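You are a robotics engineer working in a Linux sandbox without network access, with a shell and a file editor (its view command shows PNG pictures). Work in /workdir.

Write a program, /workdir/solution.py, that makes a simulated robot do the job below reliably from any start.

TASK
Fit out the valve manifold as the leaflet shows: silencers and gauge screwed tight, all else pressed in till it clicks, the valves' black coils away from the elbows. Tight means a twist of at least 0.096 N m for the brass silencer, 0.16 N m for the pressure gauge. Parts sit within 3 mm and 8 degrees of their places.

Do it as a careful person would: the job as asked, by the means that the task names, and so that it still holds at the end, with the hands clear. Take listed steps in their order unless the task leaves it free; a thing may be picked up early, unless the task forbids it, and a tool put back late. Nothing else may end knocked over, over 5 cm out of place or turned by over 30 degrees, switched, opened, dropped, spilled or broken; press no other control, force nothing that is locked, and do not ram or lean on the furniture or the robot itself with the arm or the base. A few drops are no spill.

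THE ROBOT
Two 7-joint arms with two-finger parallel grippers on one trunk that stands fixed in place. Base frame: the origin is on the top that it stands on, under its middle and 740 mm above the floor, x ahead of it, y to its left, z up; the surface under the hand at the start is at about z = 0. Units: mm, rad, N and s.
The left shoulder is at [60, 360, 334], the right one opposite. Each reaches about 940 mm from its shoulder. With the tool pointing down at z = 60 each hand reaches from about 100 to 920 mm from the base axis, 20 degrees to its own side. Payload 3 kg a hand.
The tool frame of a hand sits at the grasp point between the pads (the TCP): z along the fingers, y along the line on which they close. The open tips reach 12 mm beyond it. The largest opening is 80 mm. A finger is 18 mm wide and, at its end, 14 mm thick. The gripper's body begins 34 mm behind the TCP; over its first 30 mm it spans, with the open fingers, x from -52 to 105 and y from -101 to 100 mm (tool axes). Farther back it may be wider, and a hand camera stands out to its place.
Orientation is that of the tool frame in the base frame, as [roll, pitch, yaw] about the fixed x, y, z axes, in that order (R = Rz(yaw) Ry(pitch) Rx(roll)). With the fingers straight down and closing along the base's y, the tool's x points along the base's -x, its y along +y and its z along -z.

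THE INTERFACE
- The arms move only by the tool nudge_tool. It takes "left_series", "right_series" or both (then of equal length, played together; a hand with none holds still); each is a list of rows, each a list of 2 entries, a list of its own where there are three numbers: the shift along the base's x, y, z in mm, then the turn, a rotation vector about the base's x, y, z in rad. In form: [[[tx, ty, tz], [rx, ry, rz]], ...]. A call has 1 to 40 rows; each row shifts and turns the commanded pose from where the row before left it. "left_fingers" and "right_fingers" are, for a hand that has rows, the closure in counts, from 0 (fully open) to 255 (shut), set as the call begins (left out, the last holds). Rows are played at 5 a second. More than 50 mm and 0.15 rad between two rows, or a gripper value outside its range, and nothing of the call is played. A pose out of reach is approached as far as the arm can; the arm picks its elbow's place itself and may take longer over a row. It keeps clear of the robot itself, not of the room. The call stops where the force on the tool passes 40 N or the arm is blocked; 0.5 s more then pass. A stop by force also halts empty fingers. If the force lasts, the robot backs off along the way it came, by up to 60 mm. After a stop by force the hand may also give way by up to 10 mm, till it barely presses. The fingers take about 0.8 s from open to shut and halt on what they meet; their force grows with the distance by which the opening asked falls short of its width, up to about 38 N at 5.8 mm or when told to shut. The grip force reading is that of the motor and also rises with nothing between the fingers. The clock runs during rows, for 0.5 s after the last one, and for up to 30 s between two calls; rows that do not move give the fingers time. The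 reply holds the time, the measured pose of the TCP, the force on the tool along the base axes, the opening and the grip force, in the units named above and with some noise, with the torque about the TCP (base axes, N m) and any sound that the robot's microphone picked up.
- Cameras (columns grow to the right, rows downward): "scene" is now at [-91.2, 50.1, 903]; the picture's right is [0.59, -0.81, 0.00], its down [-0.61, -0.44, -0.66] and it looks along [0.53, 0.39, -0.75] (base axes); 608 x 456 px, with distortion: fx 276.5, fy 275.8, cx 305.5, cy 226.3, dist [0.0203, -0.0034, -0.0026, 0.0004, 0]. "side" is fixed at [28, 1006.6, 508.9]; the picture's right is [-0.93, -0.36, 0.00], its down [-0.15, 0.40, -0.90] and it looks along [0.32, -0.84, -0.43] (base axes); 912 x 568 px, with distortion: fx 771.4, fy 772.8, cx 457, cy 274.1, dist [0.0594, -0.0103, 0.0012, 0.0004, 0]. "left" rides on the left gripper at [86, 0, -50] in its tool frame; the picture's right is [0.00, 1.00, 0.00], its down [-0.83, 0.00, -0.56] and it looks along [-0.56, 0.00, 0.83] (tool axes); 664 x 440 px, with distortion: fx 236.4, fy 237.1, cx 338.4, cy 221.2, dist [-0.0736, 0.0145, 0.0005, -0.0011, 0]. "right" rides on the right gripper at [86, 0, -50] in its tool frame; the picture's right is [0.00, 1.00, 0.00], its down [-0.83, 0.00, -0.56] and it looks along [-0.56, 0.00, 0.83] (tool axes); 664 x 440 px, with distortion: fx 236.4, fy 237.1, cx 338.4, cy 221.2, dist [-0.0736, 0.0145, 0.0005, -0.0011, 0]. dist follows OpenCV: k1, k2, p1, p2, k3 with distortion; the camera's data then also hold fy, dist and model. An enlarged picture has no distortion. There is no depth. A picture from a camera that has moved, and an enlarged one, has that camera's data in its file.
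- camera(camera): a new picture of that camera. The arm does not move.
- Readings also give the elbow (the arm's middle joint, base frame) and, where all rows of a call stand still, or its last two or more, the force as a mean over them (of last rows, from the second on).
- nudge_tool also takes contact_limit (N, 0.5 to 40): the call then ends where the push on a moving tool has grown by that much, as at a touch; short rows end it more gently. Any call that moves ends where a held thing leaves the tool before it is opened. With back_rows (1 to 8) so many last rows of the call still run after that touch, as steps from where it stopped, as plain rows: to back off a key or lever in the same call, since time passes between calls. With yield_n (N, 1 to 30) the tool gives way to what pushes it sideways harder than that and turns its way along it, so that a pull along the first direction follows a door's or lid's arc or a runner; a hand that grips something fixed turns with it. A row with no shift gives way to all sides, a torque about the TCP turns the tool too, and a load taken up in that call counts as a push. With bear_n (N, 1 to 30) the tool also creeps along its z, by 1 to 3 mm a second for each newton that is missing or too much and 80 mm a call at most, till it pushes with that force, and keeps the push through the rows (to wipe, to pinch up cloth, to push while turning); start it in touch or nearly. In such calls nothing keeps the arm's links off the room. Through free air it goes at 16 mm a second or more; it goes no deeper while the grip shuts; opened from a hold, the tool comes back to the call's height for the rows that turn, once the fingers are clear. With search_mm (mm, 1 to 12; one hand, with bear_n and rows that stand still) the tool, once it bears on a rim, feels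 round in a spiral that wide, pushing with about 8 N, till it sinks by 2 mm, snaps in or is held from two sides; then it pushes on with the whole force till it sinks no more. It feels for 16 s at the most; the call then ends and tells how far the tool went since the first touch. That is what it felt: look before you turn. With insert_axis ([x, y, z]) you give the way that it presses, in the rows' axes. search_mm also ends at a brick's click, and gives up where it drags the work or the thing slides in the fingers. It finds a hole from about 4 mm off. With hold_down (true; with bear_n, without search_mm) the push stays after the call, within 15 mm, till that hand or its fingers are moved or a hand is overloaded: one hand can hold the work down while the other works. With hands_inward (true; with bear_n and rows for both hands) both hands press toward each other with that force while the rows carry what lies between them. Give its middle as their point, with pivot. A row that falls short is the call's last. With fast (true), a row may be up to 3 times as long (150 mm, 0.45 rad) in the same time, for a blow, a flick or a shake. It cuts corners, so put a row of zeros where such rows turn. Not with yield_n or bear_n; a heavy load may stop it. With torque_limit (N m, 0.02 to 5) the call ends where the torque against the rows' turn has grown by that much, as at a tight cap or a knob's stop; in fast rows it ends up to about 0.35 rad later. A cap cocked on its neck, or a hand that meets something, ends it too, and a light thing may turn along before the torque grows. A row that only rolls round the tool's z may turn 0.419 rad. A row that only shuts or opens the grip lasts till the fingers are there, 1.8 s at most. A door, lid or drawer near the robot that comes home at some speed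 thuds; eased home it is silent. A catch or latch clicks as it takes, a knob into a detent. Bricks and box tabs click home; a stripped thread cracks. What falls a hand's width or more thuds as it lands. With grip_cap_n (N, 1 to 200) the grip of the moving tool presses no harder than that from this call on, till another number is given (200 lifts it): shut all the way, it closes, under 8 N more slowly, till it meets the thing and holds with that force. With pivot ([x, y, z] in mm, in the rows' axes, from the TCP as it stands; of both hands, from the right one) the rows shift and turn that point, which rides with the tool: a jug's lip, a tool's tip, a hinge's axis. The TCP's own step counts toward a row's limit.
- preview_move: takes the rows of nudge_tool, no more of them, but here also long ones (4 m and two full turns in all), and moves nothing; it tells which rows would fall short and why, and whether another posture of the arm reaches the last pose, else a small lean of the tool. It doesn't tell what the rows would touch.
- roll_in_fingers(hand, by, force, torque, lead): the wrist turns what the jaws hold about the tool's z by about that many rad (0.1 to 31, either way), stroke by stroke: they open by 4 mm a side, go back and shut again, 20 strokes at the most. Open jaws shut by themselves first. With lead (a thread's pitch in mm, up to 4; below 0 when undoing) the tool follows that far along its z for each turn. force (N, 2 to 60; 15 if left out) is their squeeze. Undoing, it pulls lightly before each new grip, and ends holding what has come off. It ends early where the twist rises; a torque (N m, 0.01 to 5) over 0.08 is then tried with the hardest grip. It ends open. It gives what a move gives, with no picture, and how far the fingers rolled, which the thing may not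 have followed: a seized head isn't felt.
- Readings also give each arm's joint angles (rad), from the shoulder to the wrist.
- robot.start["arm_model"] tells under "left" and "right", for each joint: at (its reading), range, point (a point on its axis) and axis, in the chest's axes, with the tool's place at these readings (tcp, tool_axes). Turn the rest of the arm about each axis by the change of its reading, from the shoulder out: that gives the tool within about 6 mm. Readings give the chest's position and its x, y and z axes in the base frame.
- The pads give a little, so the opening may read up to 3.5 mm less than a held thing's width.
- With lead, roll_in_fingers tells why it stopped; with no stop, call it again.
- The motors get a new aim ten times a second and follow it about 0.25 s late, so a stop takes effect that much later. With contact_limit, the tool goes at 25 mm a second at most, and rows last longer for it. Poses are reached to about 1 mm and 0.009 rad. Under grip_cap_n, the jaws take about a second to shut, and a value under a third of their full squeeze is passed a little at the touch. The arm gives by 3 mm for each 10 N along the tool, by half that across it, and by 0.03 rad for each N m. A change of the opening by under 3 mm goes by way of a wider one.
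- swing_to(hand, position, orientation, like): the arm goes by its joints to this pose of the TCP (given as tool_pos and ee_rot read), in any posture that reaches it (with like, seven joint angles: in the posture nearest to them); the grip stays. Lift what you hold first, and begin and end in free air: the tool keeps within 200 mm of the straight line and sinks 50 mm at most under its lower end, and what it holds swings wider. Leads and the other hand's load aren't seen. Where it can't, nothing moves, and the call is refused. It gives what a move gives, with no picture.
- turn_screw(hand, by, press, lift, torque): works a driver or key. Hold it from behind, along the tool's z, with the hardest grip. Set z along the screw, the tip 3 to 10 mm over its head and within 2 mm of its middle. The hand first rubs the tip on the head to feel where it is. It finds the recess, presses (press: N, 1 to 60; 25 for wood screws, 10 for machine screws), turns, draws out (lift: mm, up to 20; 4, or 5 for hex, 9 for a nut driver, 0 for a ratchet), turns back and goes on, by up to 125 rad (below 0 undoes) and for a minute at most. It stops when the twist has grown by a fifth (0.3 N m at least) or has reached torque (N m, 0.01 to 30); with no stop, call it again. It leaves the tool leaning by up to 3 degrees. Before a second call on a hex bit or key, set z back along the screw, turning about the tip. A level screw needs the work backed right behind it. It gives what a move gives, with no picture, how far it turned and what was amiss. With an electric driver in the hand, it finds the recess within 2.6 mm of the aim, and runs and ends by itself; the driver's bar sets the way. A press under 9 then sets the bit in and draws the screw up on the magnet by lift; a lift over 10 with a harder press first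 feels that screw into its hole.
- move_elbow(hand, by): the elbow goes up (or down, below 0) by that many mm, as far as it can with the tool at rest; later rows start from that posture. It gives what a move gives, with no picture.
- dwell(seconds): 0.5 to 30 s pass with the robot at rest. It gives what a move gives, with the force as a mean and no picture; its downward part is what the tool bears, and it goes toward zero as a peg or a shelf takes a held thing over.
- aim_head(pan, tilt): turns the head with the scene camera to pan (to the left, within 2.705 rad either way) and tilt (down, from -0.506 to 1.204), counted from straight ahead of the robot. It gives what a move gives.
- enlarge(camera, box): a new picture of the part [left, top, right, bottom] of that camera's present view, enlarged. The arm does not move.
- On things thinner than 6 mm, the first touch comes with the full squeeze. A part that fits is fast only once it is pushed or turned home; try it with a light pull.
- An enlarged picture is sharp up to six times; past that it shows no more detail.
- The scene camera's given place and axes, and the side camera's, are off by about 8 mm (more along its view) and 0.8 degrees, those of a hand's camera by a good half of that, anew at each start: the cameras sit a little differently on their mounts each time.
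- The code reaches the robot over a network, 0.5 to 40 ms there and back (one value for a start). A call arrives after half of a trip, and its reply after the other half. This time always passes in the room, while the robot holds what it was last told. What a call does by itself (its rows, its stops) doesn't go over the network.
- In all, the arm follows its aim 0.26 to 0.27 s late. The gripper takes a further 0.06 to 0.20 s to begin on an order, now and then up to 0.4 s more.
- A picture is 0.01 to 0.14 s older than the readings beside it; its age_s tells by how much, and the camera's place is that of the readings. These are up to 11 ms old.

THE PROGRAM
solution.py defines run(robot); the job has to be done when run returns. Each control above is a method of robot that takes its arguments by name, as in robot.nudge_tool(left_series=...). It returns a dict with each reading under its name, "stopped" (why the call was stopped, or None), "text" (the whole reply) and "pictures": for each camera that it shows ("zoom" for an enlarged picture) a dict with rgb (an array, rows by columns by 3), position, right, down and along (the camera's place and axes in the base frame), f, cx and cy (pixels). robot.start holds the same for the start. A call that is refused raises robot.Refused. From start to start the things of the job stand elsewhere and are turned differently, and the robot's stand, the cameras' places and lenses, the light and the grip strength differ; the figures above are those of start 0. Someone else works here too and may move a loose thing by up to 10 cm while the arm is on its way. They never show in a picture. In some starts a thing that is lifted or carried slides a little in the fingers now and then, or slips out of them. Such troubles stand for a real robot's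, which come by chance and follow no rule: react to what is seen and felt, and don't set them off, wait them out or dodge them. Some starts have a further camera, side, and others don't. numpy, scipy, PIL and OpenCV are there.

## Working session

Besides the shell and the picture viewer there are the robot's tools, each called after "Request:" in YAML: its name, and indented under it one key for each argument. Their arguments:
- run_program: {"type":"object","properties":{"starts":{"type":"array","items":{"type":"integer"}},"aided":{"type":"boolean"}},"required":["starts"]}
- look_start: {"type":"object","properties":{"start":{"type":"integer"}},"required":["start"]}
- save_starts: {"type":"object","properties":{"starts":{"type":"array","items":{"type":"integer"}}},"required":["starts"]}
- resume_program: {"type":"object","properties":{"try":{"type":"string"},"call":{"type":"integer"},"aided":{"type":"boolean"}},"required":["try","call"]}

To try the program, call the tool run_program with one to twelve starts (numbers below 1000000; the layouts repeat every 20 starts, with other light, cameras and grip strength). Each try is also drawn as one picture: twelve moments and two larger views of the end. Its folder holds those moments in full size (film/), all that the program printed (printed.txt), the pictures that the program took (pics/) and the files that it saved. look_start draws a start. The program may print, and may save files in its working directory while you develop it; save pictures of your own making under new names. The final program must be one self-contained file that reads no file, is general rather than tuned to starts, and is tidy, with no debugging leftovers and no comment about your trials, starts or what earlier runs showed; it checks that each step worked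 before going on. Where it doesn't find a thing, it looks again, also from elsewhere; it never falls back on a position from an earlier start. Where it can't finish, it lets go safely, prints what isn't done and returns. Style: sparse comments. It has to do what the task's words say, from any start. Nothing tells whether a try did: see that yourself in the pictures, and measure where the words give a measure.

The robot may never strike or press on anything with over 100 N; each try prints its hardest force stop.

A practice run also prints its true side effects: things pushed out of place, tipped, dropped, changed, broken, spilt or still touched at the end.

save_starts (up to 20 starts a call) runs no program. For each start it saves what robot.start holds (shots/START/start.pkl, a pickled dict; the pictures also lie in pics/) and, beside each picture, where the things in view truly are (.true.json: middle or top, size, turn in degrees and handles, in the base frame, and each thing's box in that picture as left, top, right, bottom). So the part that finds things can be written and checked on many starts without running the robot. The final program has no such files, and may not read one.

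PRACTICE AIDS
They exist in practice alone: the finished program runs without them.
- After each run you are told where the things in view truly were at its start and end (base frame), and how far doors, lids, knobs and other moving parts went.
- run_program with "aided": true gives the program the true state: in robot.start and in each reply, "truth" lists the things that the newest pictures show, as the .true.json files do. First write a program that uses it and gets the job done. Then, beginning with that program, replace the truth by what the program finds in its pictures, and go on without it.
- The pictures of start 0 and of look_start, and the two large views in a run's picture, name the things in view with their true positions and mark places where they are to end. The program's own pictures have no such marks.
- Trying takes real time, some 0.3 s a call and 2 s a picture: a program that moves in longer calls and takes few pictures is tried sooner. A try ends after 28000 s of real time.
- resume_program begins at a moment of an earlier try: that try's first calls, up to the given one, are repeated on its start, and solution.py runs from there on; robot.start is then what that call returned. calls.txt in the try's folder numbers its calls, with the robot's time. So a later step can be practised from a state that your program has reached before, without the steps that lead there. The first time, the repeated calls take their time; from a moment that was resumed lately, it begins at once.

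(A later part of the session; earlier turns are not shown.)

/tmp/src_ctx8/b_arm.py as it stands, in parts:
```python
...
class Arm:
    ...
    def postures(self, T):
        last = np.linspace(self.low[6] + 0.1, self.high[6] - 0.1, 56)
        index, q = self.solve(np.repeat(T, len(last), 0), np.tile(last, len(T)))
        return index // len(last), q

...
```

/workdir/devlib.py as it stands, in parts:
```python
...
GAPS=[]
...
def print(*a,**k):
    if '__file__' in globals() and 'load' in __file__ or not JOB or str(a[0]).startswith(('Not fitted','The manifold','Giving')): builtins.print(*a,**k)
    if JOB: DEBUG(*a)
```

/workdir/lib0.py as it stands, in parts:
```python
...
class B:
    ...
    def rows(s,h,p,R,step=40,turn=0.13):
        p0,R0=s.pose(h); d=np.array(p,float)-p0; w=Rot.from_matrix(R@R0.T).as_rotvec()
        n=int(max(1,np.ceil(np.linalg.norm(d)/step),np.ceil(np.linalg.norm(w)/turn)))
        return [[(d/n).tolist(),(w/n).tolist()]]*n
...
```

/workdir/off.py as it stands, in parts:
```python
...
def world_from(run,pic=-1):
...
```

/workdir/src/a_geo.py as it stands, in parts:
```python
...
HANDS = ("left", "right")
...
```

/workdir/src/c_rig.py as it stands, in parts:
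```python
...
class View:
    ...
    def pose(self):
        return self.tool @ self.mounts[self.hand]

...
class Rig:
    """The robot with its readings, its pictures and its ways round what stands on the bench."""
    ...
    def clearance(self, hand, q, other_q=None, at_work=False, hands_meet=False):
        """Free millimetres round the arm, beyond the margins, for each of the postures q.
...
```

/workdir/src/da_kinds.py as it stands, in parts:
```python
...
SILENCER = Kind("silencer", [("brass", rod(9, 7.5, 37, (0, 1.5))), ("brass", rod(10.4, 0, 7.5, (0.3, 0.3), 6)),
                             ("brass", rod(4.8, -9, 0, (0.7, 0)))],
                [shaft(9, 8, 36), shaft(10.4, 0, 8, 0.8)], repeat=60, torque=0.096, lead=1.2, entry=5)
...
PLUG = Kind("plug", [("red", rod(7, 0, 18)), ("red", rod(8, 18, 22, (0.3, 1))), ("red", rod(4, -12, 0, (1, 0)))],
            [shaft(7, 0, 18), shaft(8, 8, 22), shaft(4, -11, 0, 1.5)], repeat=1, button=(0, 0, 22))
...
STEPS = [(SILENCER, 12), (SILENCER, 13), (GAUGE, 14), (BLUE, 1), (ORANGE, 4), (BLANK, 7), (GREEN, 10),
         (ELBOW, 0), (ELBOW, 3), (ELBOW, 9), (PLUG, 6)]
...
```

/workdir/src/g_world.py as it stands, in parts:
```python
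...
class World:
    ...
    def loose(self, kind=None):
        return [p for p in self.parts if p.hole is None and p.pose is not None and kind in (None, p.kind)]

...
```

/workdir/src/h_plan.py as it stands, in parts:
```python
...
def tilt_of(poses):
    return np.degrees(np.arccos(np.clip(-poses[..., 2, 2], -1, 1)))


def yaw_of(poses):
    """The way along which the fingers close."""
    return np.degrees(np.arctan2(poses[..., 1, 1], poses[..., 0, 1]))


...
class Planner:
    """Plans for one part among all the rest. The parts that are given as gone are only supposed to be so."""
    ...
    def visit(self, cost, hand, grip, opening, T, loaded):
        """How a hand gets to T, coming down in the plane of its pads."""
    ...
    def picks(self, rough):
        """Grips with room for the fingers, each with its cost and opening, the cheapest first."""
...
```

View /workdir/runs/029_start56/film.png

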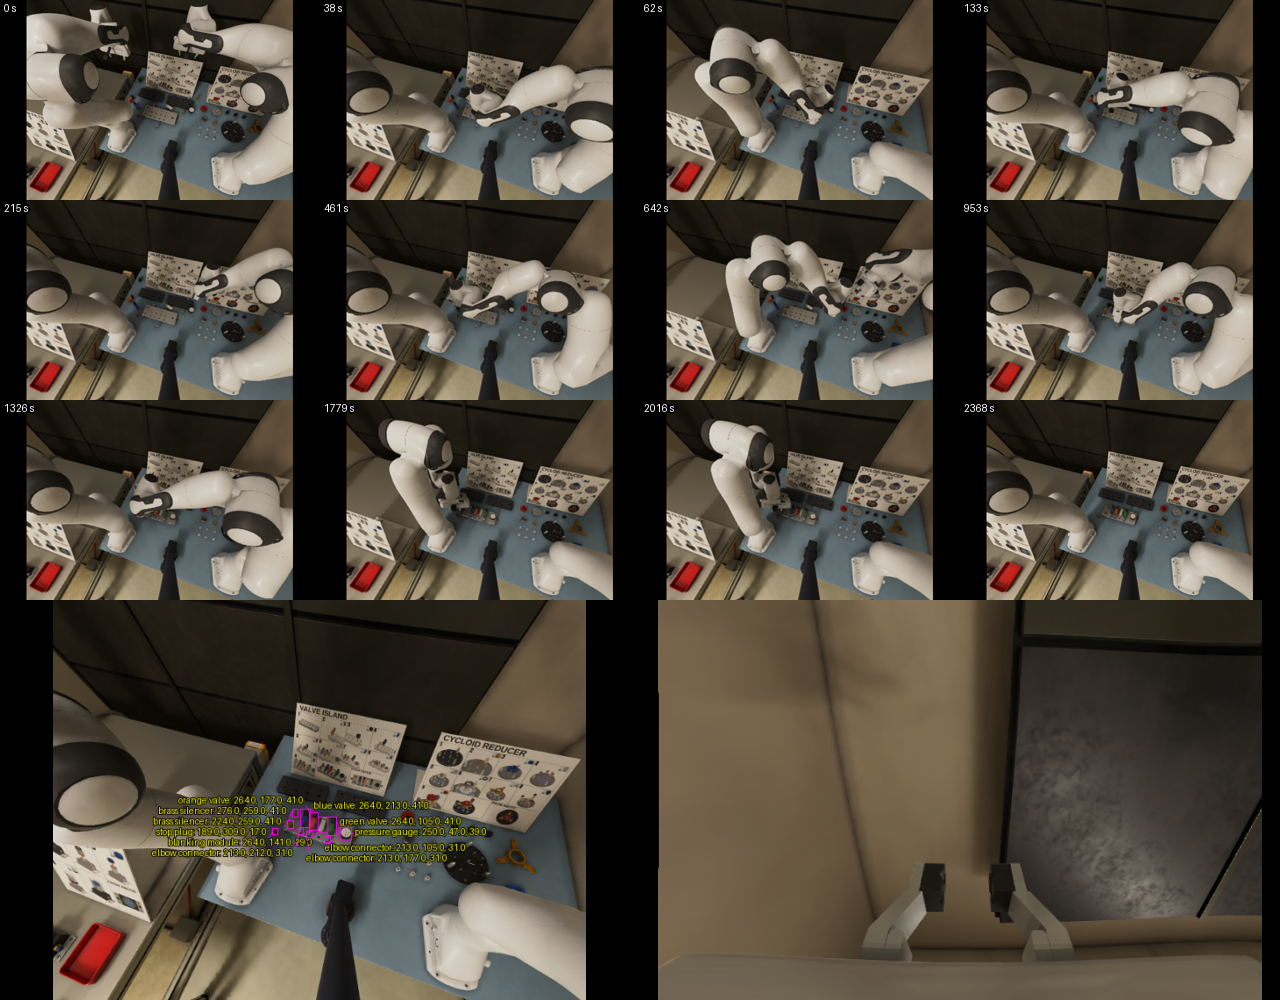

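```bash
cd /workdir && cat off.py robust.py fixt2.py | head -120; cat src/b_arm.py
```

```text
from tru import *
K={k.name:k for k in KINDS}
class Fake:
    Refused=Exception
    def __init__(s,n): s.start=pickle.load(open(f'shots/{n%20}/start.pkl','rb'))
def world_from(run,pic=-1):
    d='runs/'+run; s=int(run.split('start')[1]); W=pickle.load(open(d+'/world.pkl','rb'))
    rig=Rig(Fake(s)); w=World(rig); rig.mounts.update(W['mounts']); w.plate=W['plate']; w.site=w.plate[:3,3]*[1,1,0]; w.tones=W['tones']
    w.fixed=list(zip([MANIFOLD]+WORKPLACE+[PRINTED]*2+[HOLDER]*2,W['fixed']))
    w.ground=Heights().plus(w.fixed[:1]+w.fixed[-2:]); w.bare=Heights(W['bare'].astype(np.float32))
    for n,T,h,f in W['parts']:
        p=Part(K[n],T); p.hole=h; p.fast=f; w.parts.append(p)
    w.assume(Heights(W['base'].astype(np.float32)))
    V=from_log(d,rig.mounts); at(rig,V[pic]); return w,V
def at(rig,v):
    rig.state=dict(rig.state)
    for h,q,(o,T) in zip(HANDS,v.q,v.hands):
        rig.state.update({h+'_joint angles':q,h+'_opening':o,h+'_tool_pos':T[:3,3],h+'_ee_rot':Rotation.from_matrix(T[:3,:3]).as_euler('xyz')})
from off import *
def stances(kind):
    out={'up':pose(kind.stem*Z)}
    if kind.repeat==360 and kind is not ELBOW: out['side']=pose(9*Z,turn(X,90)); out['top']=pose(kind.high[2]*Z,turn(X,180))
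    elif kind is ELBOW: out['side']=pose(7*Z,turn(X,90)); R=turn(Y,69)@turn(Z,0); out['lean']=pose(-(kind.hull@R.T)[:,2].min()*Z,R)
    else:
        R=turn(X,87 if kind is PLUG else 90); out['side']=pose(-(kind.hull@R.T)[:,2].min()*Z,R); out['top']=pose(kind.high[2]*Z,turn(X,180))
        if kind is GAUGE: R=turn(X,56); out['lean']=pose(-(kind.hull@R.T)[:,2].min()*Z,R)
    return out
run=sys.argv[1]; w,V=world_from(run); w.known=w.base; spot=w.site+[60,-250,0]
for k in map(int,sys.argv[2].split(',')):
    kind,hole=STEPS[k]; line=kind.name[:6].ljust(7)
    for name,S in stances(kind).items():
        w.parts=[]
        for kk,hh in STEPS[:k]:
            q=Part(kk,w.seat(hh)); q.hole=hh; q.fast=True; w.parts.append(q)
        p=Part(kind,pose(spot,turn(Z,RNG.uniform(0,360)))@S); w.parts.append(p); w.update(); t0=time.time()
        P=Planner(w,p,hole); v,rough=P.fetching(); line+=f" | {name} {v.cost:.1f} {time.time()-t0:.0f}s"
        if not v.hand or rough: line+=' rough'; continue
        a=P.seating(v.hand,v.grip).cost; b=P.passing(v.hand,v.grip); line+=f" {v.hand[0]}w{v.grip.width:.0f} ({a:.1f}/{b.cost:.1f})"
        p.pose=None; P=Planner(w,p,hole); ok=[]
        for _ in range(8):
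            noisy=lambda g:Grip(stepped(g.pose,RNG.normal(0,[.5,.5,.5,.015,.015,.015])),g.width)
            g=noisy(v.grip); s=P.seating(v.hand,g).cost
            if s<=6: ok.append('s'); continue
            b=P.passing(v.hand,g)
            if s<=min(b.cost,11): ok.append('s')
            elif b.cost>11: ok.append('X')
            elif not P.meeting(v.hand,g,b.grip)[0].hand: ok.append('M')
            else: ok.append('p' if P.seating(b.hand,noisy(b.grip)).cost<11 else 'Y')
        line+=' '+''.join(ok)
    print(line,flush=True)
from fixt import *
def world(r):
    s=int(r.split('start')[1]); V,plate=loadrun(r); w=World(Rig(Fake(s))); w.plate=plate; w.site=plate[:3,3]*[1,1,0]
    w.tones={h:bench_tone([v for v in V if v.hand==h],w.site) for h in HANDS}; return w,V,truth(s)+[t for v in V for t in v.truth or [] if 'centre' in t]
if __name__=='__main__':
  k=int(sys.argv[1]); World.gather=lambda *a:None
  for r in RUNS[k::2]:
    w,V,tr=world(r); t0=time.time(); w.survey(V); line=r[4:].ljust(8)
    for solid,T in w.fixed[-4:]:
        c=solid.middle@T[:3,:3].T+T[:3,3]; ts=[t for t in tr if ('holder' if solid is HOLDER else 'leaflet') in t['name']]
        if not ts or min(np.linalg.norm(t['centre']-c) for t in ts)>200: line+=f' ({(c-w.site)[:2].round()})'; continue
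        t=min(ts,key=lambda t:np.linalg.norm(t['centre']-c)); d=(c-t['centre'])[:2]
        line+=f" [{d[0]:+.1f} {d[1]:+.1f} {np.degrees(np.arctan2(T[1,0],T[0,0]))-t['yaw']-90:+.1f}]" if np.linalg.norm(d)<300 else " [-]"
    print(line,f"{time.time()-t0:.0f}s",flush=True)

# ---------------------------------------------------------------- the robot's own shape and reach

CAMERA = pose([86, 0, -50], np.array([[0, 1, 0], [-0.8269, 0, -0.5624], [-0.5624, 0, 0.8269]]).T)
PALM = np.array([[[-21, -97, -60], [21, 97, -34]],
                 [[-14, -103, -100], [14, 103, -38]],
                 [[-29, -92, -105], [29, 92, -60]],
                 [[-53, -18, -85], [-20, 18, -43]],
                 [[67, -17, -92], [117, 17, -44]],
                 [[20, -10, -112], [86, 10, -60]],
                 [[-45, -45, -165], [45, 45, -105]],
                 [[-36, -92, -148], [36, 90, -105]]], float)
PALM_SKIN = box_skin(PALM, 25)

# Spheres that cover the right arm with all joints at zero: link, centre from the shoulder, radius.
SPHERES = np.array([
    (0, 0, 0, -300, 78), (0, 0, 0, -250, 74), (0, 0, 0, -200, 66), (0, 0, 0, -155, 62),
    (1, 0, 0, -110, 64), (1, 0, -25, -60, 62), (1, 0, 25, -60, 62), (1, 0, -68, 0, 60), (1, 0, 68, 0, 60),
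    (1, 0, 0, 0, 60), (2, 0, 0, 100, 70), (2, 0, 0, 190, 62),
    (3, 20, 0, 260, 70), (3, 82, -52, 316, 62), (3, 82, 52, 316, 62),
    (4, 0, 0, 400, 70), (4, 0, 0, 480, 62), (5, 0, 20, 530, 60),
    (5, 0, 75, 580, 45), (5, 0, 80, 640, 42), (5, 0, 70, 700, 56),
    (6, 0, 0, 700, 54), (6, -45, 0, 700, 50), (6, -88, 0, 655, 48), (6, -88, 0, 720, 48)], float)
LINK, RADIUS = SPHERES[:, 0].astype(int), SPHERES[:, 4]


def fingers(opening):
    h = opening / 2
    one = np.array([[[-9, h, -6], [9, h + 14.5, 12]],
                    [[-10.7, h + 8, -14], [10.7, h + 22, -6]],
                    [[-10.7, h + 9, -34], [10.7, h + 27, -14]]])
    other = one.copy()
    other[:, :, 1] = -one[:, ::-1, 1]
    return np.vstack([one, other])


@functools.lru_cache(maxsize=None)
def hand_skin(opening, spacing):
    """Points all over a hand, more widely spaced farther from the fingers."""
    parts = (fingers(opening), 1), (PALM[[0, 1, 3, 4]], 2), (PALM[[2, 5, 6, 7]], 5)
    return np.vstack([box_skin(boxes, min(spacing * k, 20)) for boxes, k in parts]).astype(np.float32)


class Arm:
    """Seven joints: the first three meet in the shoulder, the fifth and sixth in the wrist."""

    def __init__(self, model, chest):
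        self.at = np.array(model["at"])
        self.low, self.high = np.array(model["range"]).T
        self.points = np.array(model["point"]) + chest
        self.axes = unit(model["axis"])
        self.tool = pose(np.array(model["tcp"]) + chest,
                         Rotation.from_matrix(np.array(model["tool_axes"]).T).as_matrix())
        self.shoulder, self.wrist = (
            self.points[j] + self.axes[j] * ((self.points[j + 1] - self.points[j]) @ self.axes[j]) for j in (0, 4))
        stretched = inverse(self.links(np.zeros((1, 7)))[0, LINK])
        mirror = [1, -np.sign(self.shoulder[1]), 1]
        self.centres = apply(stretched, (SPHERES[:, 1:4] * mirror + self.shoulder)[:, None])

    def joint(self, j, change):
        cross, change = np.cross(np.eye(3), self.axes[j]), change[:, None, None]
        R = np.eye(3) + np.sin(change) * cross + (1 - np.cos(change)) * (cross @ cross)
        return pose(self.points[j] - R @ self.points[j], R)

    def links(self, q):
        frames = [np.broadcast_to(np.eye(4), (len(q), 4, 4))]
        for j in range(7):
            frames.append(frames[-1] @ self.joint(j, q[:, j] - self.at[j]))
        return np.stack(frames, 1)

    def tcp(self, q):
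        return self.links(np.atleast_2d(q))[:, 7] @ self.tool

    def body(self, q):
        """Sphere centres and tool poses for joint angles (n, 7)."""
        frames = self.links(q)
        return apply(frames[:, LINK], self.centres)[:, :, 0], frames[:, 7] @ self.tool

    def slack(self, q):
        return np.minimum(q - self.low, self.high - q)

    def awkwardness(self, q):
        tight = np.maximum(0.45 - self.slack(q), 0)
        straight = np.maximum(0.9 - q[..., 3], 0)
        return 0.8 * q[..., 2] ** 2 + 10 * ((tight ** 2).sum(-1) + straight ** 2) + 0.25 * np.abs(q[..., 4])

    def solve(self, T, last):
        """All postures for tool poses T with the last joint's angles: the pose's index and the joints."""
        def moved(U, point):
            return apply(U, point[None])[:, 0]

        forearm = T @ inverse(self.tool) @ self.joint(6, self.at[6] - last)
        upper, lower = np.cross(self.axes[3], [self.shoulder, self.wrist] - self.points[3])
        span = ((moved(forearm, self.wrist) - self.shoulder) ** 2).sum(1)
        cosine = (upper @ upper + lower @ lower - span) / 2 / np.linalg.norm(upper) / np.linalg.norm(lower)
        index = np.flatnonzero(np.abs(cosine) < 1)
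        folded = angle_about(self.axes[3], lower, upper)
        elbow = folded - np.sign(folded) * np.arccos(cosine[index])
        k, q5, q6 = two_turns(self.axes[4], self.axes[5], moved(inverse(forearm[index]), self.shoulder) - self.wrist,
                              moved(self.joint(3, -elbow), self.shoulder) - self.wrist)
        index, rest = index[k], np.c_[elbow[k], q5, q6]
        R = (forearm[index] @ inverse(self.joint(3, elbow[k]) @ self.joint(4, q5) @ self.joint(5, q6)))[:, :3, :3]
        k, q1, q2 = two_turns(self.axes[0], self.axes[1], np.tile(self.axes[2], (len(R), 1)), R @ self.axes[2])
        left = np.swapaxes((self.joint(0, q1) @ self.joint(1, q2))[:, :3, :3], 1, 2) @ R[k]
        q3 = angle_about(self.axes[2], self.axes[1], left @ self.axes[1])
        q = np.c_[q1, q2, q3, rest[k], last[index[k]] - self.at[6]] + self.at
        start = (self.low + self.high) / 2 - np.pi
        q = (q - start) % (2 * np.pi) + start
        good = self.slack(q).min(1) > 0.05
        return index[k][good], q[good]

    def postures(self, T):
        last = np.linspace(self.low[6] + 0.1, self.high[6] - 0.1, 56)
        index, q = self.solve(np.repeat(T, len(last), 0), np.tile(last, len(T)))
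        return index // len(last), q

    def follow(self, T, q):
        """For tool poses T, the postures nearest to the postures q; NaN where there is none."""
        changes = np.linspace(-0.3, 0.3, 7)
        index, found = self.solve(np.repeat(T, len(changes), 0), (q[:, 6:] + changes).ravel())
        index //= len(changes)
        way = np.linalg.norm(found - q[index], axis=1)
        order = np.argsort(-way)
        order = order[way[order] < 1.2]
        nearest = np.full(q.shape, np.nan)
        nearest[index[order]] = found[order]
        return nearest

    def self_clearance(self, centres, tools):
        near, far = LINK <= 2, LINK >= 5
        outer = np.concatenate([apply(tools, PALM_SKIN), centres[:, far]], 1)
        radii = np.r_[np.zeros(len(PALM_SKIN)), RADIUS[far]]
        return (distances(centres[:, near], outer) - RADIUS[near, None] - radii).min((1, 2))
```

```bash
cd /workdir && cat src/g_world.py; cat src/db_world.py; cat devlib.py
```

```text
# ---------------------------------------------------------------- what is where

class Part:
    """Its pose is None while it is held; hole is the manifold's hole that it stands in, fast or not yet."""

    def __init__(self, kind, T):
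        self.kind, self.pose, self.hole, self.fast = kind, T, None, False
        self.moves, self.tries, self.doubted = 0, collections.Counter(), False


class World:
    """All that has been seen on the bench, and the ways of looking for it."""

    def __init__(self, rig):
        self.rig, self.parts, self.tones, self.mishaps = rig, [], {}, []
        self.plate = self.site = self.fixed = self.ground = self.known = self.base = self.bare = None

    def things(self, but=()):
        return [(part.kind, part.pose) for part in self.parts if part.pose is not None and part not in but]

    def loose(self, kind=None):
        return [p for p in self.parts if p.hole is None and p.pose is not None and kind in (None, p.kind)]

    def missing(self, kind):
        return sum(k is kind for k, _ in STEPS) - sum(part.kind is kind for part in self.parts)

    def occupant(self, hole):
        return next((part for part in self.parts if part.hole == hole), None)

    def seat(self, hole):
        return self.plate @ pose(HOLES[hole])

    def sight(self, view, but=(), backdrop=True):
        """Without the backdrop, the things that may be of any colour don't account for anything."""
        pedestals = [(PEDESTAL, pose(arm.shoulder * [1, 1, 0])) for arm in self.rig.arms.values()]
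        known = [(solid, T) for solid, T in pedestals + self.fixed if backdrop or TINT["robot"] not in solid.tints]
        return Sight(view, self.tones[view.hand], known + self.things(but))

    def assume(self, heights):
        self.base = heights
        self.rig.furniture = heights.surface()
        self.update()

    def update(self):
        """Travel keeps above what is known, and above any part that may have been moved unseen."""
        self.rig.floor = Heights(np.maximum(self.base.plus(self.things()).widened(15).grid, 55))

    # ---- the first look round

    def begin(self):
        rig = self.rig
        self.assume(Heights().plus([(slab([x, -700, 0], [800, 900, z]), np.eye(4)) for x, z in UNSEEN]))
        for hand in HANDS:
            rig.nudge(hand, (370 - rig.tool(hand)[2, 3]) * Z, **{hand + "_fingers": 0})
        for hand in HANDS:
            rig.park(hand)
        views = []
        for x, y in itertools.product((380, 300, 460), (230, 50, 350, 140, -80)):
            with contextlib.suppress(Trouble):
                seen = rig.sweep("right", np.array([x, y, 370]), np.array([[100, -300, 0], [600, 700, 0]]))
                views += seen
                self.plate = find_manifold(seen)
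            if self.plate is not None:
                break
        else:
            raise Trouble("the manifold was not found")
        self.site = self.plate[:3, 3] * [1, 1, 0]
        self.assume(Heights().plus([(solid, pose(self.site)) for solid in WORKPLACE + UNSURVEYED]))
        holes = []
        for hand in HANDS[::-1]:
            views += self.sweeps(hand)
            holes += self.views_of_holes(hand)
            self.tones[hand] = bench_tone([view for view in views if view.hand == hand], self.site)
        self.plate, error = calibrate(holes, self.plate, rig.mounts)
        DEBUG("plate", self.plate[:3, 3], error)  # DEV
        if error > 1:
            raise Trouble("the cameras could not be calibrated on the manifold")
        self.survey(views)

    def sweeps(self, hand, shift=(0, 0)):
        self.rig.park(OTHER[hand])
        TAG[0] = "sweep"  # DEV
        views = []
        for spot in SWEEPS[hand]:
            with contextlib.suppress(Trouble):
                views += self.rig.sweep(hand, self.site + np.r_[np.add(spot, shift), 360], self.site + REGION)
        return views

    def views_of_holes(self, hand):
        TAG[0] = "cal"  # DEV
        views = []
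        for k, (azimuth, far, y) in enumerate(((0, 300, 0), (60, 170, -20), (110, 300, 0), (180, 170, -10),
                                               (250, 300, 0), (300, 170, 20))):
            point = self.plate[:3, 3] + y * Y
            eyes = np.array([point + direction(azimuth + off, tilt) * far
                             for off in (0, 25, -25, 50, -50) for tilt in ((30, 20) if k % 3 else (5, 15))])
            with contextlib.suppress(Trouble):
                views.append(self.rig.look(hand, point, eyes, far * 0.95, np.arange(10) / 4, (15, 0, -15)[k % 3]))
        return views

    def survey(self, views):
        """Finds the leaflets, the holders, the parts that are loose and whatever else is in the way."""
        self.parts = [part for part in self.parts if part.hole is not None]
        self.fixed = [(MANIFOLD, self.plate)] + [(solid, pose(self.site)) for solid in WORKPLACE]
        sights = [self.sight(view) for view in views]
        for solid, region in [(LEAFLET, LEAFLET_REGION)] * 2 + [(HOLDER, REGION)] * 2:
            self.fixed.append((PRINTED if solid is LEAFLET else solid, find_fixture(solid, sights, self.site + region)))
            for sight in sights:
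                sight.add(*self.fixed[-1])
        self.ground = Heights().plus(self.fixed[:1] + self.fixed[-2:])
        self.known = Heights().plus(self.fixed + [(UNSURVEYED[0], pose(self.site))])
        self.assume(Heights(np.maximum(self.known.grid, 62)))
        self.gather(sights, self.site + REGION)
        others, self.bare = clutter(map(self.sight, views), self.site + REGION)
        self.assume(Heights(np.maximum(self.known.grid, others.grid)))

    # ---- parts

    def gather(self, sights, region):
        """Searches the pictures for the missing parts and has a close look at each likely one."""
        hints = {}
        for kind in filter(self.missing, KINDS):
            found = search(kind, sights, region, self.ground, self.missing(kind))
            DEBUG(" hints", kind.name, [(kind.centre(T).round(), round(m, 2)) for T, m in found[:4]])  # DEV
            hints[kind] = [T for T, merit in found if merit > 0.4][:self.missing(kind) + 3]
            for T, sight in itertools.product(hints[kind][:self.missing(kind)], sights):
                sight.add(kind, T)
        while guesses := [Part(kind, hints[kind].pop(0)) for kind in hints
                          for _ in range(min(self.missing(kind), len(hints[kind])))]:
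            self.parts += guesses
            for part in sorted(guesses, key=lambda part: -part.pose[1, 3]):
                self.inspect(part)

    def hands_for(self, point):
        """Both hands, first the one that gets to a point more easily."""
        def effort(hand):
            far = np.linalg.norm((point - self.rig.arms[hand].shoulder)[:2])
            return max(abs(far - 520), 170) + 30 * (self.rig.tool(hand)[2, 3] > 380)
        return sorted(HANDS, key=effort)

    def close_view(self, part, earlier):
        """A picture of a part from a side that shows it well and that no earlier picture was taken from."""
        centre = part.kind.centre(part.pose)
        ways = np.array([direction(azimuth, tilt) for azimuth in range(0, 360, 30) for tilt in (20, 35)])
        lines = apply(part.pose, part.kind.skin[::4])[:, None] + ways[:, None, None] * np.arange(4, 120, 4)[:, None]
        costs = np.tile([0.4, 0], 12) + 5 * (self.base.plus(self.things([part])).headroom(lines) < 0).mean(1)
        for view in earlier:
            costs += 10 * np.maximum(ways @ unit(view.pose[:3, 3] - centre) - 0.7, 0)
        for hand in self.hands_for(centre):
            with contextlib.suppress(Trouble):
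                self.rig.park(OTHER[hand])
                return self.rig.look(hand, centre, centre + ways * 210, 170, costs)
        raise Trouble(f"no hand can look at the {part.kind.name}")

    def inspect(self, part):
        """Measures a loose part from close by; it is forgotten if it isn't there."""
        TAG[0] = "near"  # DEV
        kind, views = part.kind, [self.close_view(part, [])]
        for enough in (1.25, 0.95):
            views.append(self.close_view(part, views))
            sights = [self.sight(view, [part]) for view in views]
            spot = apply(part.pose, kind.corners[0]).mean(0)
            T = max(examine(kind, 0, spot, sights, self.ground, 5), mark(kind, part.pose, sights, self.ground),
                    key=lambda f: f[1])[0]
            part.pose, merit = polish(kind, T, sights, self.ground)
            if merit < 0.75 or merit > enough + 0.25 * (part.pose[2, 2] < 0.99 and len(views) < 3):
                break
        DEBUG(" seen", describe(kind, part.pose), merit, len(views))  # DEV
        if merit < 0.95:
            self.parts.remove(part)
        elif self.base.under(kind.centre(part.pose)) > kind.centre(part.pose)[2]:
            # It had been taken for something that is in the way.
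            its_place = Heights().plus([(kind, part.pose)]).widened(7).grid > 0
            self.base = Heights(np.where(its_place, self.known.grid, self.base.grid))
        self.update()
        return part in self.parts

    def look_round(self, point):
        """Looks for the missing parts round a point, and notices the parts there that have been moved."""
        TAG[0] = "round"  # DEV
        hand, views = self.hands_for(point)[0], []
        region = np.clip(point + [[-150], [150]], *(self.site + REGION))
        self.rig.park(OTHER[hand])
        for shift in ([40, -70], [-60, 0], [40, 70]):
            with contextlib.suppress(Trouble):
                views += self.rig.sweep(hand, np.r_[np.minimum(region.mean(0)[:2] + shift, self.site[:2] + 220), 350], region)
        for part in self.loose():
            centre = part.kind.centre(part.pose)
            near = [self.sight(view, [part]) for view in views if view.shows(view.project(centre), 20)]
            if len(near) > 1 and mark(part.kind, part.pose, near, stiffness=(3,) * 6)[1] < 0.7:
                self.parts.remove(part)
        self.gather([self.sight(view) for view in views], region)

    def complete(self, kind):
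        """Looks all over the bench again, from other places each time, till a loose part of a kind is known."""
        for _ in range(3):
            if not self.loose(kind):
                self.survey([view for hand in HANDS for view in self.sweeps(hand, RNG.uniform(-50, 30, 2))])
        if not self.loose(kind):
            raise Hopeless(f"no {kind.name} is to be found")


def slab(low, high, material="robot"):
    return Solid((material, block(low, high)))


PEDESTAL = Solid(("robot", rod(85, 0, 330)))
# The workplace, from the bench under the manifold's middle: the bench's edge, the next table with what
# stands on it, its switch box, and the walls.
WORKPLACE = [slab([-600, 326, -5], [900, 1200, 0]), slab([-600, 343, 0], [228, 1200, 108]),
             slab([-600, 420, 0], [228, 1200, 170]), slab([-600, 343, 0], [-180, 1200, 390]),
             slab([228, 350, 0], [340, 1200, 80]), slab([450, -1200, 0], [900, 1200, 900])]
REGION = np.array([[-130, -400, 0], [345, 322, 0]])
LEAFLET_REGION = np.array([[150, -650, 0], [300, 150, 0]])
SWEEPS = {"right": ((190, -80), (30, -90), (200, -300), (20, -290)), "left": ((200, 100), (220, 300), (60, 270))}
# What the arms keep out of till they have seen it: first by distance from the robot, then round the manifold.
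UNSEEN = (100, 110), (540, 200), (620, 270), (690, 900)
UNSURVEYED = [slab([-130, -900, 0], [450, -400, 63]), slab([-130, -400, 0], [450, 330, 63]),
              Solid(("robot", LEAFLET.hull * [1, 2.5, 1] + [228, -265, 0]))]
PRINTED = Solid(("robot", LEAFLET.hull))


class Heights:
    """How high things stand over each square millimetre."""

    CORNER, SHAPE = np.array([-100, -700]), (900, 1600)

    def __init__(self, grid=None):
        self.grid = np.zeros(self.SHAPE, np.float32) if grid is None else grid

    def cells(self, points):
        return tuple(np.clip(points[..., k] - self.CORNER[k] + 0.5, 0, self.SHAPE[k] - 1).astype(int) for k in (0, 1))

    def plus(self, things):
        grid = self.grid.copy()
        for solid, T in things:
            rows, columns = self.cells(apply(T, solid.hull))
            for strip in batches(np.arange(rows.min(), rows.max() + 1), 50):
                window = np.s_[strip[0]:strip[-1] + 1, columns.min():columns.max() + 1]
                eyes = np.dstack([*np.mgrid[window] + self.CORNER[:, None, None], np.full(grid[window].shape, 1000)])
                tops = 1000 - solid.depths(apply(inverse(T), eyes), -T[2, :3]).min(0)
                grid[window] = np.maximum(grid[window], tops)
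        return Heights(grid)

    def widened(self, by):
        return Heights(cv2.dilate(self.grid, cv2.getStructuringElement(cv2.MORPH_ELLIPSE, (2 * by + 1,) * 2)))

    def bounds(self):
        """The most and the least that the heights may be."""
        return self.widened(2), Heights(cv2.erode(self.grid, np.ones((5, 5))))

    def under(self, points):
        return self.grid[self.cells(points)]

    def headroom(self, points):
        """How far the lowest of the points (..., n, 3) is above what stands under it."""
        return (points[..., 2] - self.under(points)).min(-1)

    def surface(self):
        """A search tree of points on the tops and sides of all that is tall."""
        filled = np.arange(70, 900, 10) <= self.widened(5).grid[::10, ::10, None]
        skin = np.argwhere(filled & ~ndimage.binary_erosion(filled, border_value=1))
        return cKDTree(skin * 10 + np.r_[self.CORNER, 70])
import pickle,time,json
np.set_printoptions(precision=2,suppress=True,linewidth=200)
LOG=[]; TAG=["-"]; TRUTH=[None]
def keep(v,tag,**k):
    d={a:b for a,b in v.__dict__.items() if a in('rgb','hand','tool','opening','hands','f','centre','size')}
    d['rgb']=cv2.imencode('.jpg',d['rgb'],[cv2.IMWRITE_JPEG_QUALITY,97,cv2.IMWRITE_JPEG_SAMPLING_FACTOR,cv2.IMWRITE_JPEG_SAMPLING_FACTOR_444])[1]; d.update(tag=tag,**k); LOG.append(d); return v
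JOB=[]
def save():
    pickle.dump(LOG,open('log.pkl','wb'))
    if JOB:
        w=JOB[0].world; pickle.dump(dict(mounts=w.rig.mounts,plate=w.plate,tones=w.tones,fixed=[T for _,T in w.fixed or []],parts=[(p.kind.name,p.pose,p.hole,p.fast) for p in w.parts],base=None if w.base is None else w.base.grid.astype(np.float16),bare=None if w.bare is None else w.bare.grid>0),open('world.pkl','wb'))
MAN={0:(295,300),1:(245,150),2:(245,150),3:(295,150),4:(245,150),5:(245,150),6:(295,200),7:(295,200),8:(245,250),9:(295,200),10:(245,150),11:(295,250),12:(245,350),13:(245,150),14:(295,150),15:(245,200),16:(245,150),17:(295,150),18:(245,150),19:(245,250)}
LX=[435.0,413.6,496.3,536.5,512.0,454.5,359.7,451.1,441.6,377.6,543.1,457.5,326.3,523.1,515.4,413.7,330.0,530.8,534.2,435.5]
LY=[518,525.1,452.8,307.9,434.7,406.6,396.3,497.9,505.7,496.1,395.2,528.6,473,309.4,338.4,523.9,420.7,305.8,428,511.4]
def which(robot): return int(np.argmin(np.hypot(np.array(LX)-robot.start['left_tool_pos'][0],np.array(LY)-robot.start['left_tool_pos'][1])))
T0=time.time()
def DEBUG(*a):
    def f(x): return f"{x:.2f}" if isinstance(x,(float,np.floating)) else str(x).replace('np.float64','').replace('np.float32','').replace('array','')
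    with open('debug.txt','a') as o: __import__('builtins').print(f"{time.time()-T0:.0f} #{len(LOG)}",*map(f,a),file=o)
def local(A,B,axes):
    d=difference(A,B); return np.r_[d[:3]@axes,np.degrees(d[3:]@axes)].round(1)
LONG={'blue valve':'blue valve','orange valve':'orange valve','green valve':'green valve','blanking module':'blanking module','silencer':'brass silencer','gauge':'pressure gauge','elbow':'elbow connector','plug':'stop plug'}
def describe(kind,T):
    c=kind.centre(T)+(T[:3,0]*1.25 if kind.name=='elbow' else 0); tilt=np.degrees(np.arccos(np.clip(T[2,2],-1,1))); yaw=np.degrees(np.arctan2(T[1,0],T[0,0]))
    out=f"{kind.name} {c.round(1)} t{tilt:.1f} y{yaw:.0f}"
    ts=[t for t in (LOG[-1].get('truth') or [] if LOG else []) if t['name']==LONG[kind.name]]
    if ts:
        t=min(ts,key=lambda t:np.linalg.norm(t['centre']-c)); out+=f" ERR{(c-t['centre']).round(1)} t{t.get('tilt')} y{(t.get('yaw',0)+270)%360-180:.0f}"
    return out
GAPS=[]
NCALL=[0]
def NOTE(name,args,r):
    NCALL[0]+=1
    extra={k:str(v)[:150] for k,v in r.items() if v is not None and ' times; ' not in k and 'allow a turn' not in k and not k.startswith(('left_','right_','chest','head','text','time','pictures','truth','arm_model'))}
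    if extra:
        h='left' if args.get('hand')=='left' or 'left_series' in args else 'right'
        DEBUG("      call",NCALL[0],name,h,r.get(h+'_tool_pos'),r.get(h+'_contact_force'),r.get(h+'_wrist_torque'),r.get(h+'_opening'),extra)
def SAY(*a):
    DEBUG(f"[c{NCALL[0]}]",*a)
import builtins
def print(*a,**k):
    if '__file__' in globals() and 'load' in __file__ or not JOB or str(a[0]).startswith(('Not fitted','The manifold','Giving')): builtins.print(*a,**k)
    if JOB: DEBUG(*a)
```

```bash
cd /workdir && cat > y1.py <<'E'
from off import *
w,V=world_from('029_start56'); w.known=w.base
for h in HANDS: w.rig.state[h+'_joint angles']=Rig.PARKED[h]; w.rig.state[h+'_opening']=20
p=w.loose(PLUG)[0]; print(p.pose.round(2)); hole=STEPS[-1][1]
for gone in ([],[q for q in w.parts if q.kind is SILENCER]):
  P=Planner(w,p,hole,gone)
  pk=P.picks(False); print(len(pk))
  import collections
  C=collections.Counter(); rows=[]
  for cost,grip,op in pk[:300]:
    T=p.pose@grip.pose
    for hand in HANDS:
        v=P.visit(cost,hand,grip,op,T,False)
        if v.hand: C[hand]+=1; rows.append((v.cost,hand,tilt_of(T),yaw_of(T),T[:3,2].round(2),T[2,3]))
    arm=w.rig.arms['right']; i,q=arm.postures(T[None])
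    if len(q):
        c=w.rig.clearance('right',q,Rig.PARKED['left'],at_work=True); k=c.argmax(); g=np.array([x[k] for x in GAPS])
        C['lim%d'%g.argmin()]+=1
        if c.max()>-5: print(' ',round(cost,1),tilt_of(T).round(),yaw_of(T).round(),T[:3,2].round(2),g.round())
  print(C); 
  for r in sorted(rows,key=first)[:5]: print(r)
E
timeout 500 python3 y1.py 2>&1 | cut -c1-160 | head -80
```

```text
[[  0.98  -0.21   0.01 188.66]
 [  0.21   0.98  -0.   309.18]
 [ -0.01   0.     1.    11.38]
 [  0.     0.     0.     1.  ]]
431
Counter({'lim5': 227, 'lim4': 55})
652
  0.7 16.0 -105.0 [-0.26  0.07 -0.96] [213.  88. 141.  inf  18.  -0. 465. 751.]
  0.8 16.0 -105.0 [-0.26  0.07 -0.96] [214.  85. 142.  inf  18.  -1. 467. 754.]
  1.3 16.0 -105.0 [-0.26  0.07 -0.96] [213.  90. 141.  inf  18.   1. 464. 748.]
  1.7 16.0 -105.0 [-0.26  0.07 -0.96] [213.  92. 141.  inf  19.   1. 463. 746.]
Counter({'lim5': 269, 'lim4': 27})
```

```bash
cd /workdir && sed -i 's/pk\[:300\]/pk/' y1.py && timeout 500 python3 y1.py 2>&1 | cut -c1-160 | head -80; grep -n "PLUG = " -A8 src/da_kinds.py
```

```text
[[  0.98  -0.21   0.01 188.66]
 [  0.21   0.98  -0.   309.18]
 [ -0.01   0.     1.    11.38]
 [  0.     0.     0.     1.  ]]
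431
  4.5 16.0 -75.0 [-0.26 -0.06 -0.96] [220.  94. 143.  inf  14.   2. 471. 744.]
  4.6 16.0 -75.0 [-0.26 -0.06 -0.96] [219.  96. 142.  inf   9.  -4. 467. 742.]
Counter({'lim5': 330, 'lim4': 66, 'left': 2})
(np.float64(7.072790141752572), 'left', np.float64(15.68986572571962), np.float64(-75.00106725200956), array([-0.26, -0.06, -0.96]), np.float64(36.5589681010038
(np.float64(7.186440429278756), 'left', np.float64(15.68986572571962), np.float64(-75.00106725200956), array([-0.26, -0.06, -0.96]), np.float64(38.5867826739594
652
  0.7 16.0 -105.0 [-0.26  0.07 -0.96] [213.  88. 141.  inf  18.  -0. 465. 751.]
  0.8 16.0 -105.0 [-0.26  0.07 -0.96] [214.  85. 142.  inf  18.  -1. 467. 754.]
  1.3 16.0 -105.0 [-0.26  0.07 -0.96] [213.  90. 141.  inf  18.   1. 464. 748.]
  1.7 16.0 -105.0 [-0.26  0.07 -0.96] [213.  92. 141.  inf  19.   1. 463. 746.]
  1.9 16.0 -90.0 [-0.27  0.   -0.96] [216.  93. 141.  inf  15.  -4. 466. 745.]
  2.3 16.0 -120.0 [-0.24  0.13 -0.96] [208.  88. 139.  inf  29.  -1. 469. 751.]
  2.6 16.0 -105.0 [-0.26  0.07 -0.96] [213.  96. 141.  inf  15.  -3. 460. 743.]
  2.8 16.0 -90.0 [-0.27  0.   -0.96] [217.  85. 142.  inf  16.  -4. 471. 753.]
  3.1 16.0 -75.0 [-0.26 -0.06 -0.96] [219.  96. 142.  inf   9.  -4. 467. 742.]
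  3.2 16.0 -120.0 [-0.24  0.13 -0.96] [209.  81. 139.  inf  31.   0. 473. 758.]
  3.2 16.0 -120.0 [-0.24  0.13 -0.96] [208.  92. 138.  inf  30.   1. 467. 747.]
  3.6 31.0 -90.0 [-0.51  0.   -0.86] [224.  72. 142.  inf  44.  11. 485. 751.]
  3.7 31.0 -90.0 [-0.51  0.   -0.86] [224.  73. 142.  inf  47.  14. 486. 751.]
  3.8 16.0 -105.0 [-0.26  0.07 -0.96] [214.  78. 143.  inf  18.  -3. 470. 761.]
  3.9 16.0 -120.0 [-0.24  0.13 -0.96] [209.  78. 140.  inf  29.  -3. 475. 761.]
  3.9 16.0 -75.0 [-0.26 -0.06 -0.96] [219.  93. 143.  inf  10.  -2. 470. 745.]
  4.1 16.0 -120.0 [-0.24  0.13 -0.96] [208.  96. 138.  inf  25.  -3. 464. 744.]
  4.6 46.0 60.0 [-0.62  0.36 -0.7 ] [217.  44. 133.  inf  85.   0. 496. 767.]
  4.8 46.0 45.0 [-0.51  0.5  -0.7 ] [215.  45. 136.  inf  68.  -4. 472. 766.]
Counter({'lim5': 539, 'lim4': 66, 'left': 3, 'right': 2})
(np.float64(3.933810459372912), 'right', np.float64(30.744449945050977), np.float64(-90.0), array([-0.51,  0.  , -0.86]), np.float64(34.62942287633873))
(np.float64(3.9978617604034903), 'right', np.float64(30.744449945050977), np.float64(-90.0), array([-0.51,  0.  , -0.86]), np.float64(35.0703215660442))
(np.float64(6.564076427636104), 'left', np.float64(45.58460985398738), np.float64(119.99836681018674), array([-0.62, -0.35, -0.7 ]), np.float64(24.6236485953995
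(np.float64(8.908120439088094), 'left', np.float64(45.58460985398738), np.float64(119.99836681018674), array([-0.62, -0.35, -0.7 ]), np.float64(24.3096722432586
(np.float64(9.987900381828153), 'left', np.float64(45.58460985398738), np.float64(119.99836681018674), array([-0.62, -0.35, -0.7 ]), np.float64(20.7384935743645
57:PLUG = Kind("plug", [("red", rod(7, 0, 18)), ("red", rod(8, 18, 22, (0.3, 1))), ("red", rod(4, -12, 0, (1, 0)))],
58-            [shaft(7, 0, 18), shaft(8, 8, 22), shaft(4, -11, 0, 1.5)], repeat=1, button=(0, 0, 22))
59-KINDS = (SILENCER, GAUGE, BLUE, ORANGE, BLANK, GREEN, ELBOW, PLUG)
60-
61-# The leaflet's steps: what goes into which hole.
62-STEPS = [(SILENCER, 12), (SILENCER, 13), (GAUGE, 14), (BLUE, 1), (ORANGE, 4), (BLANK, 7), (GREEN, 10),
63-         (ELBOW, 0), (ELBOW, 3), (ELBOW, 9), (PLUG, 6)]
64-
65-MANIFOLD = Solid(("metal", block([-48, -130, -26], [48, 130, 0], 1)), ("metal", block([-11, -146, -26], [11, 146, -18])))
```

```bash
cd /workdir; grep -l preview_move *.py
```

```text
m2.py
m2h.py
m8.py
m9.py
```

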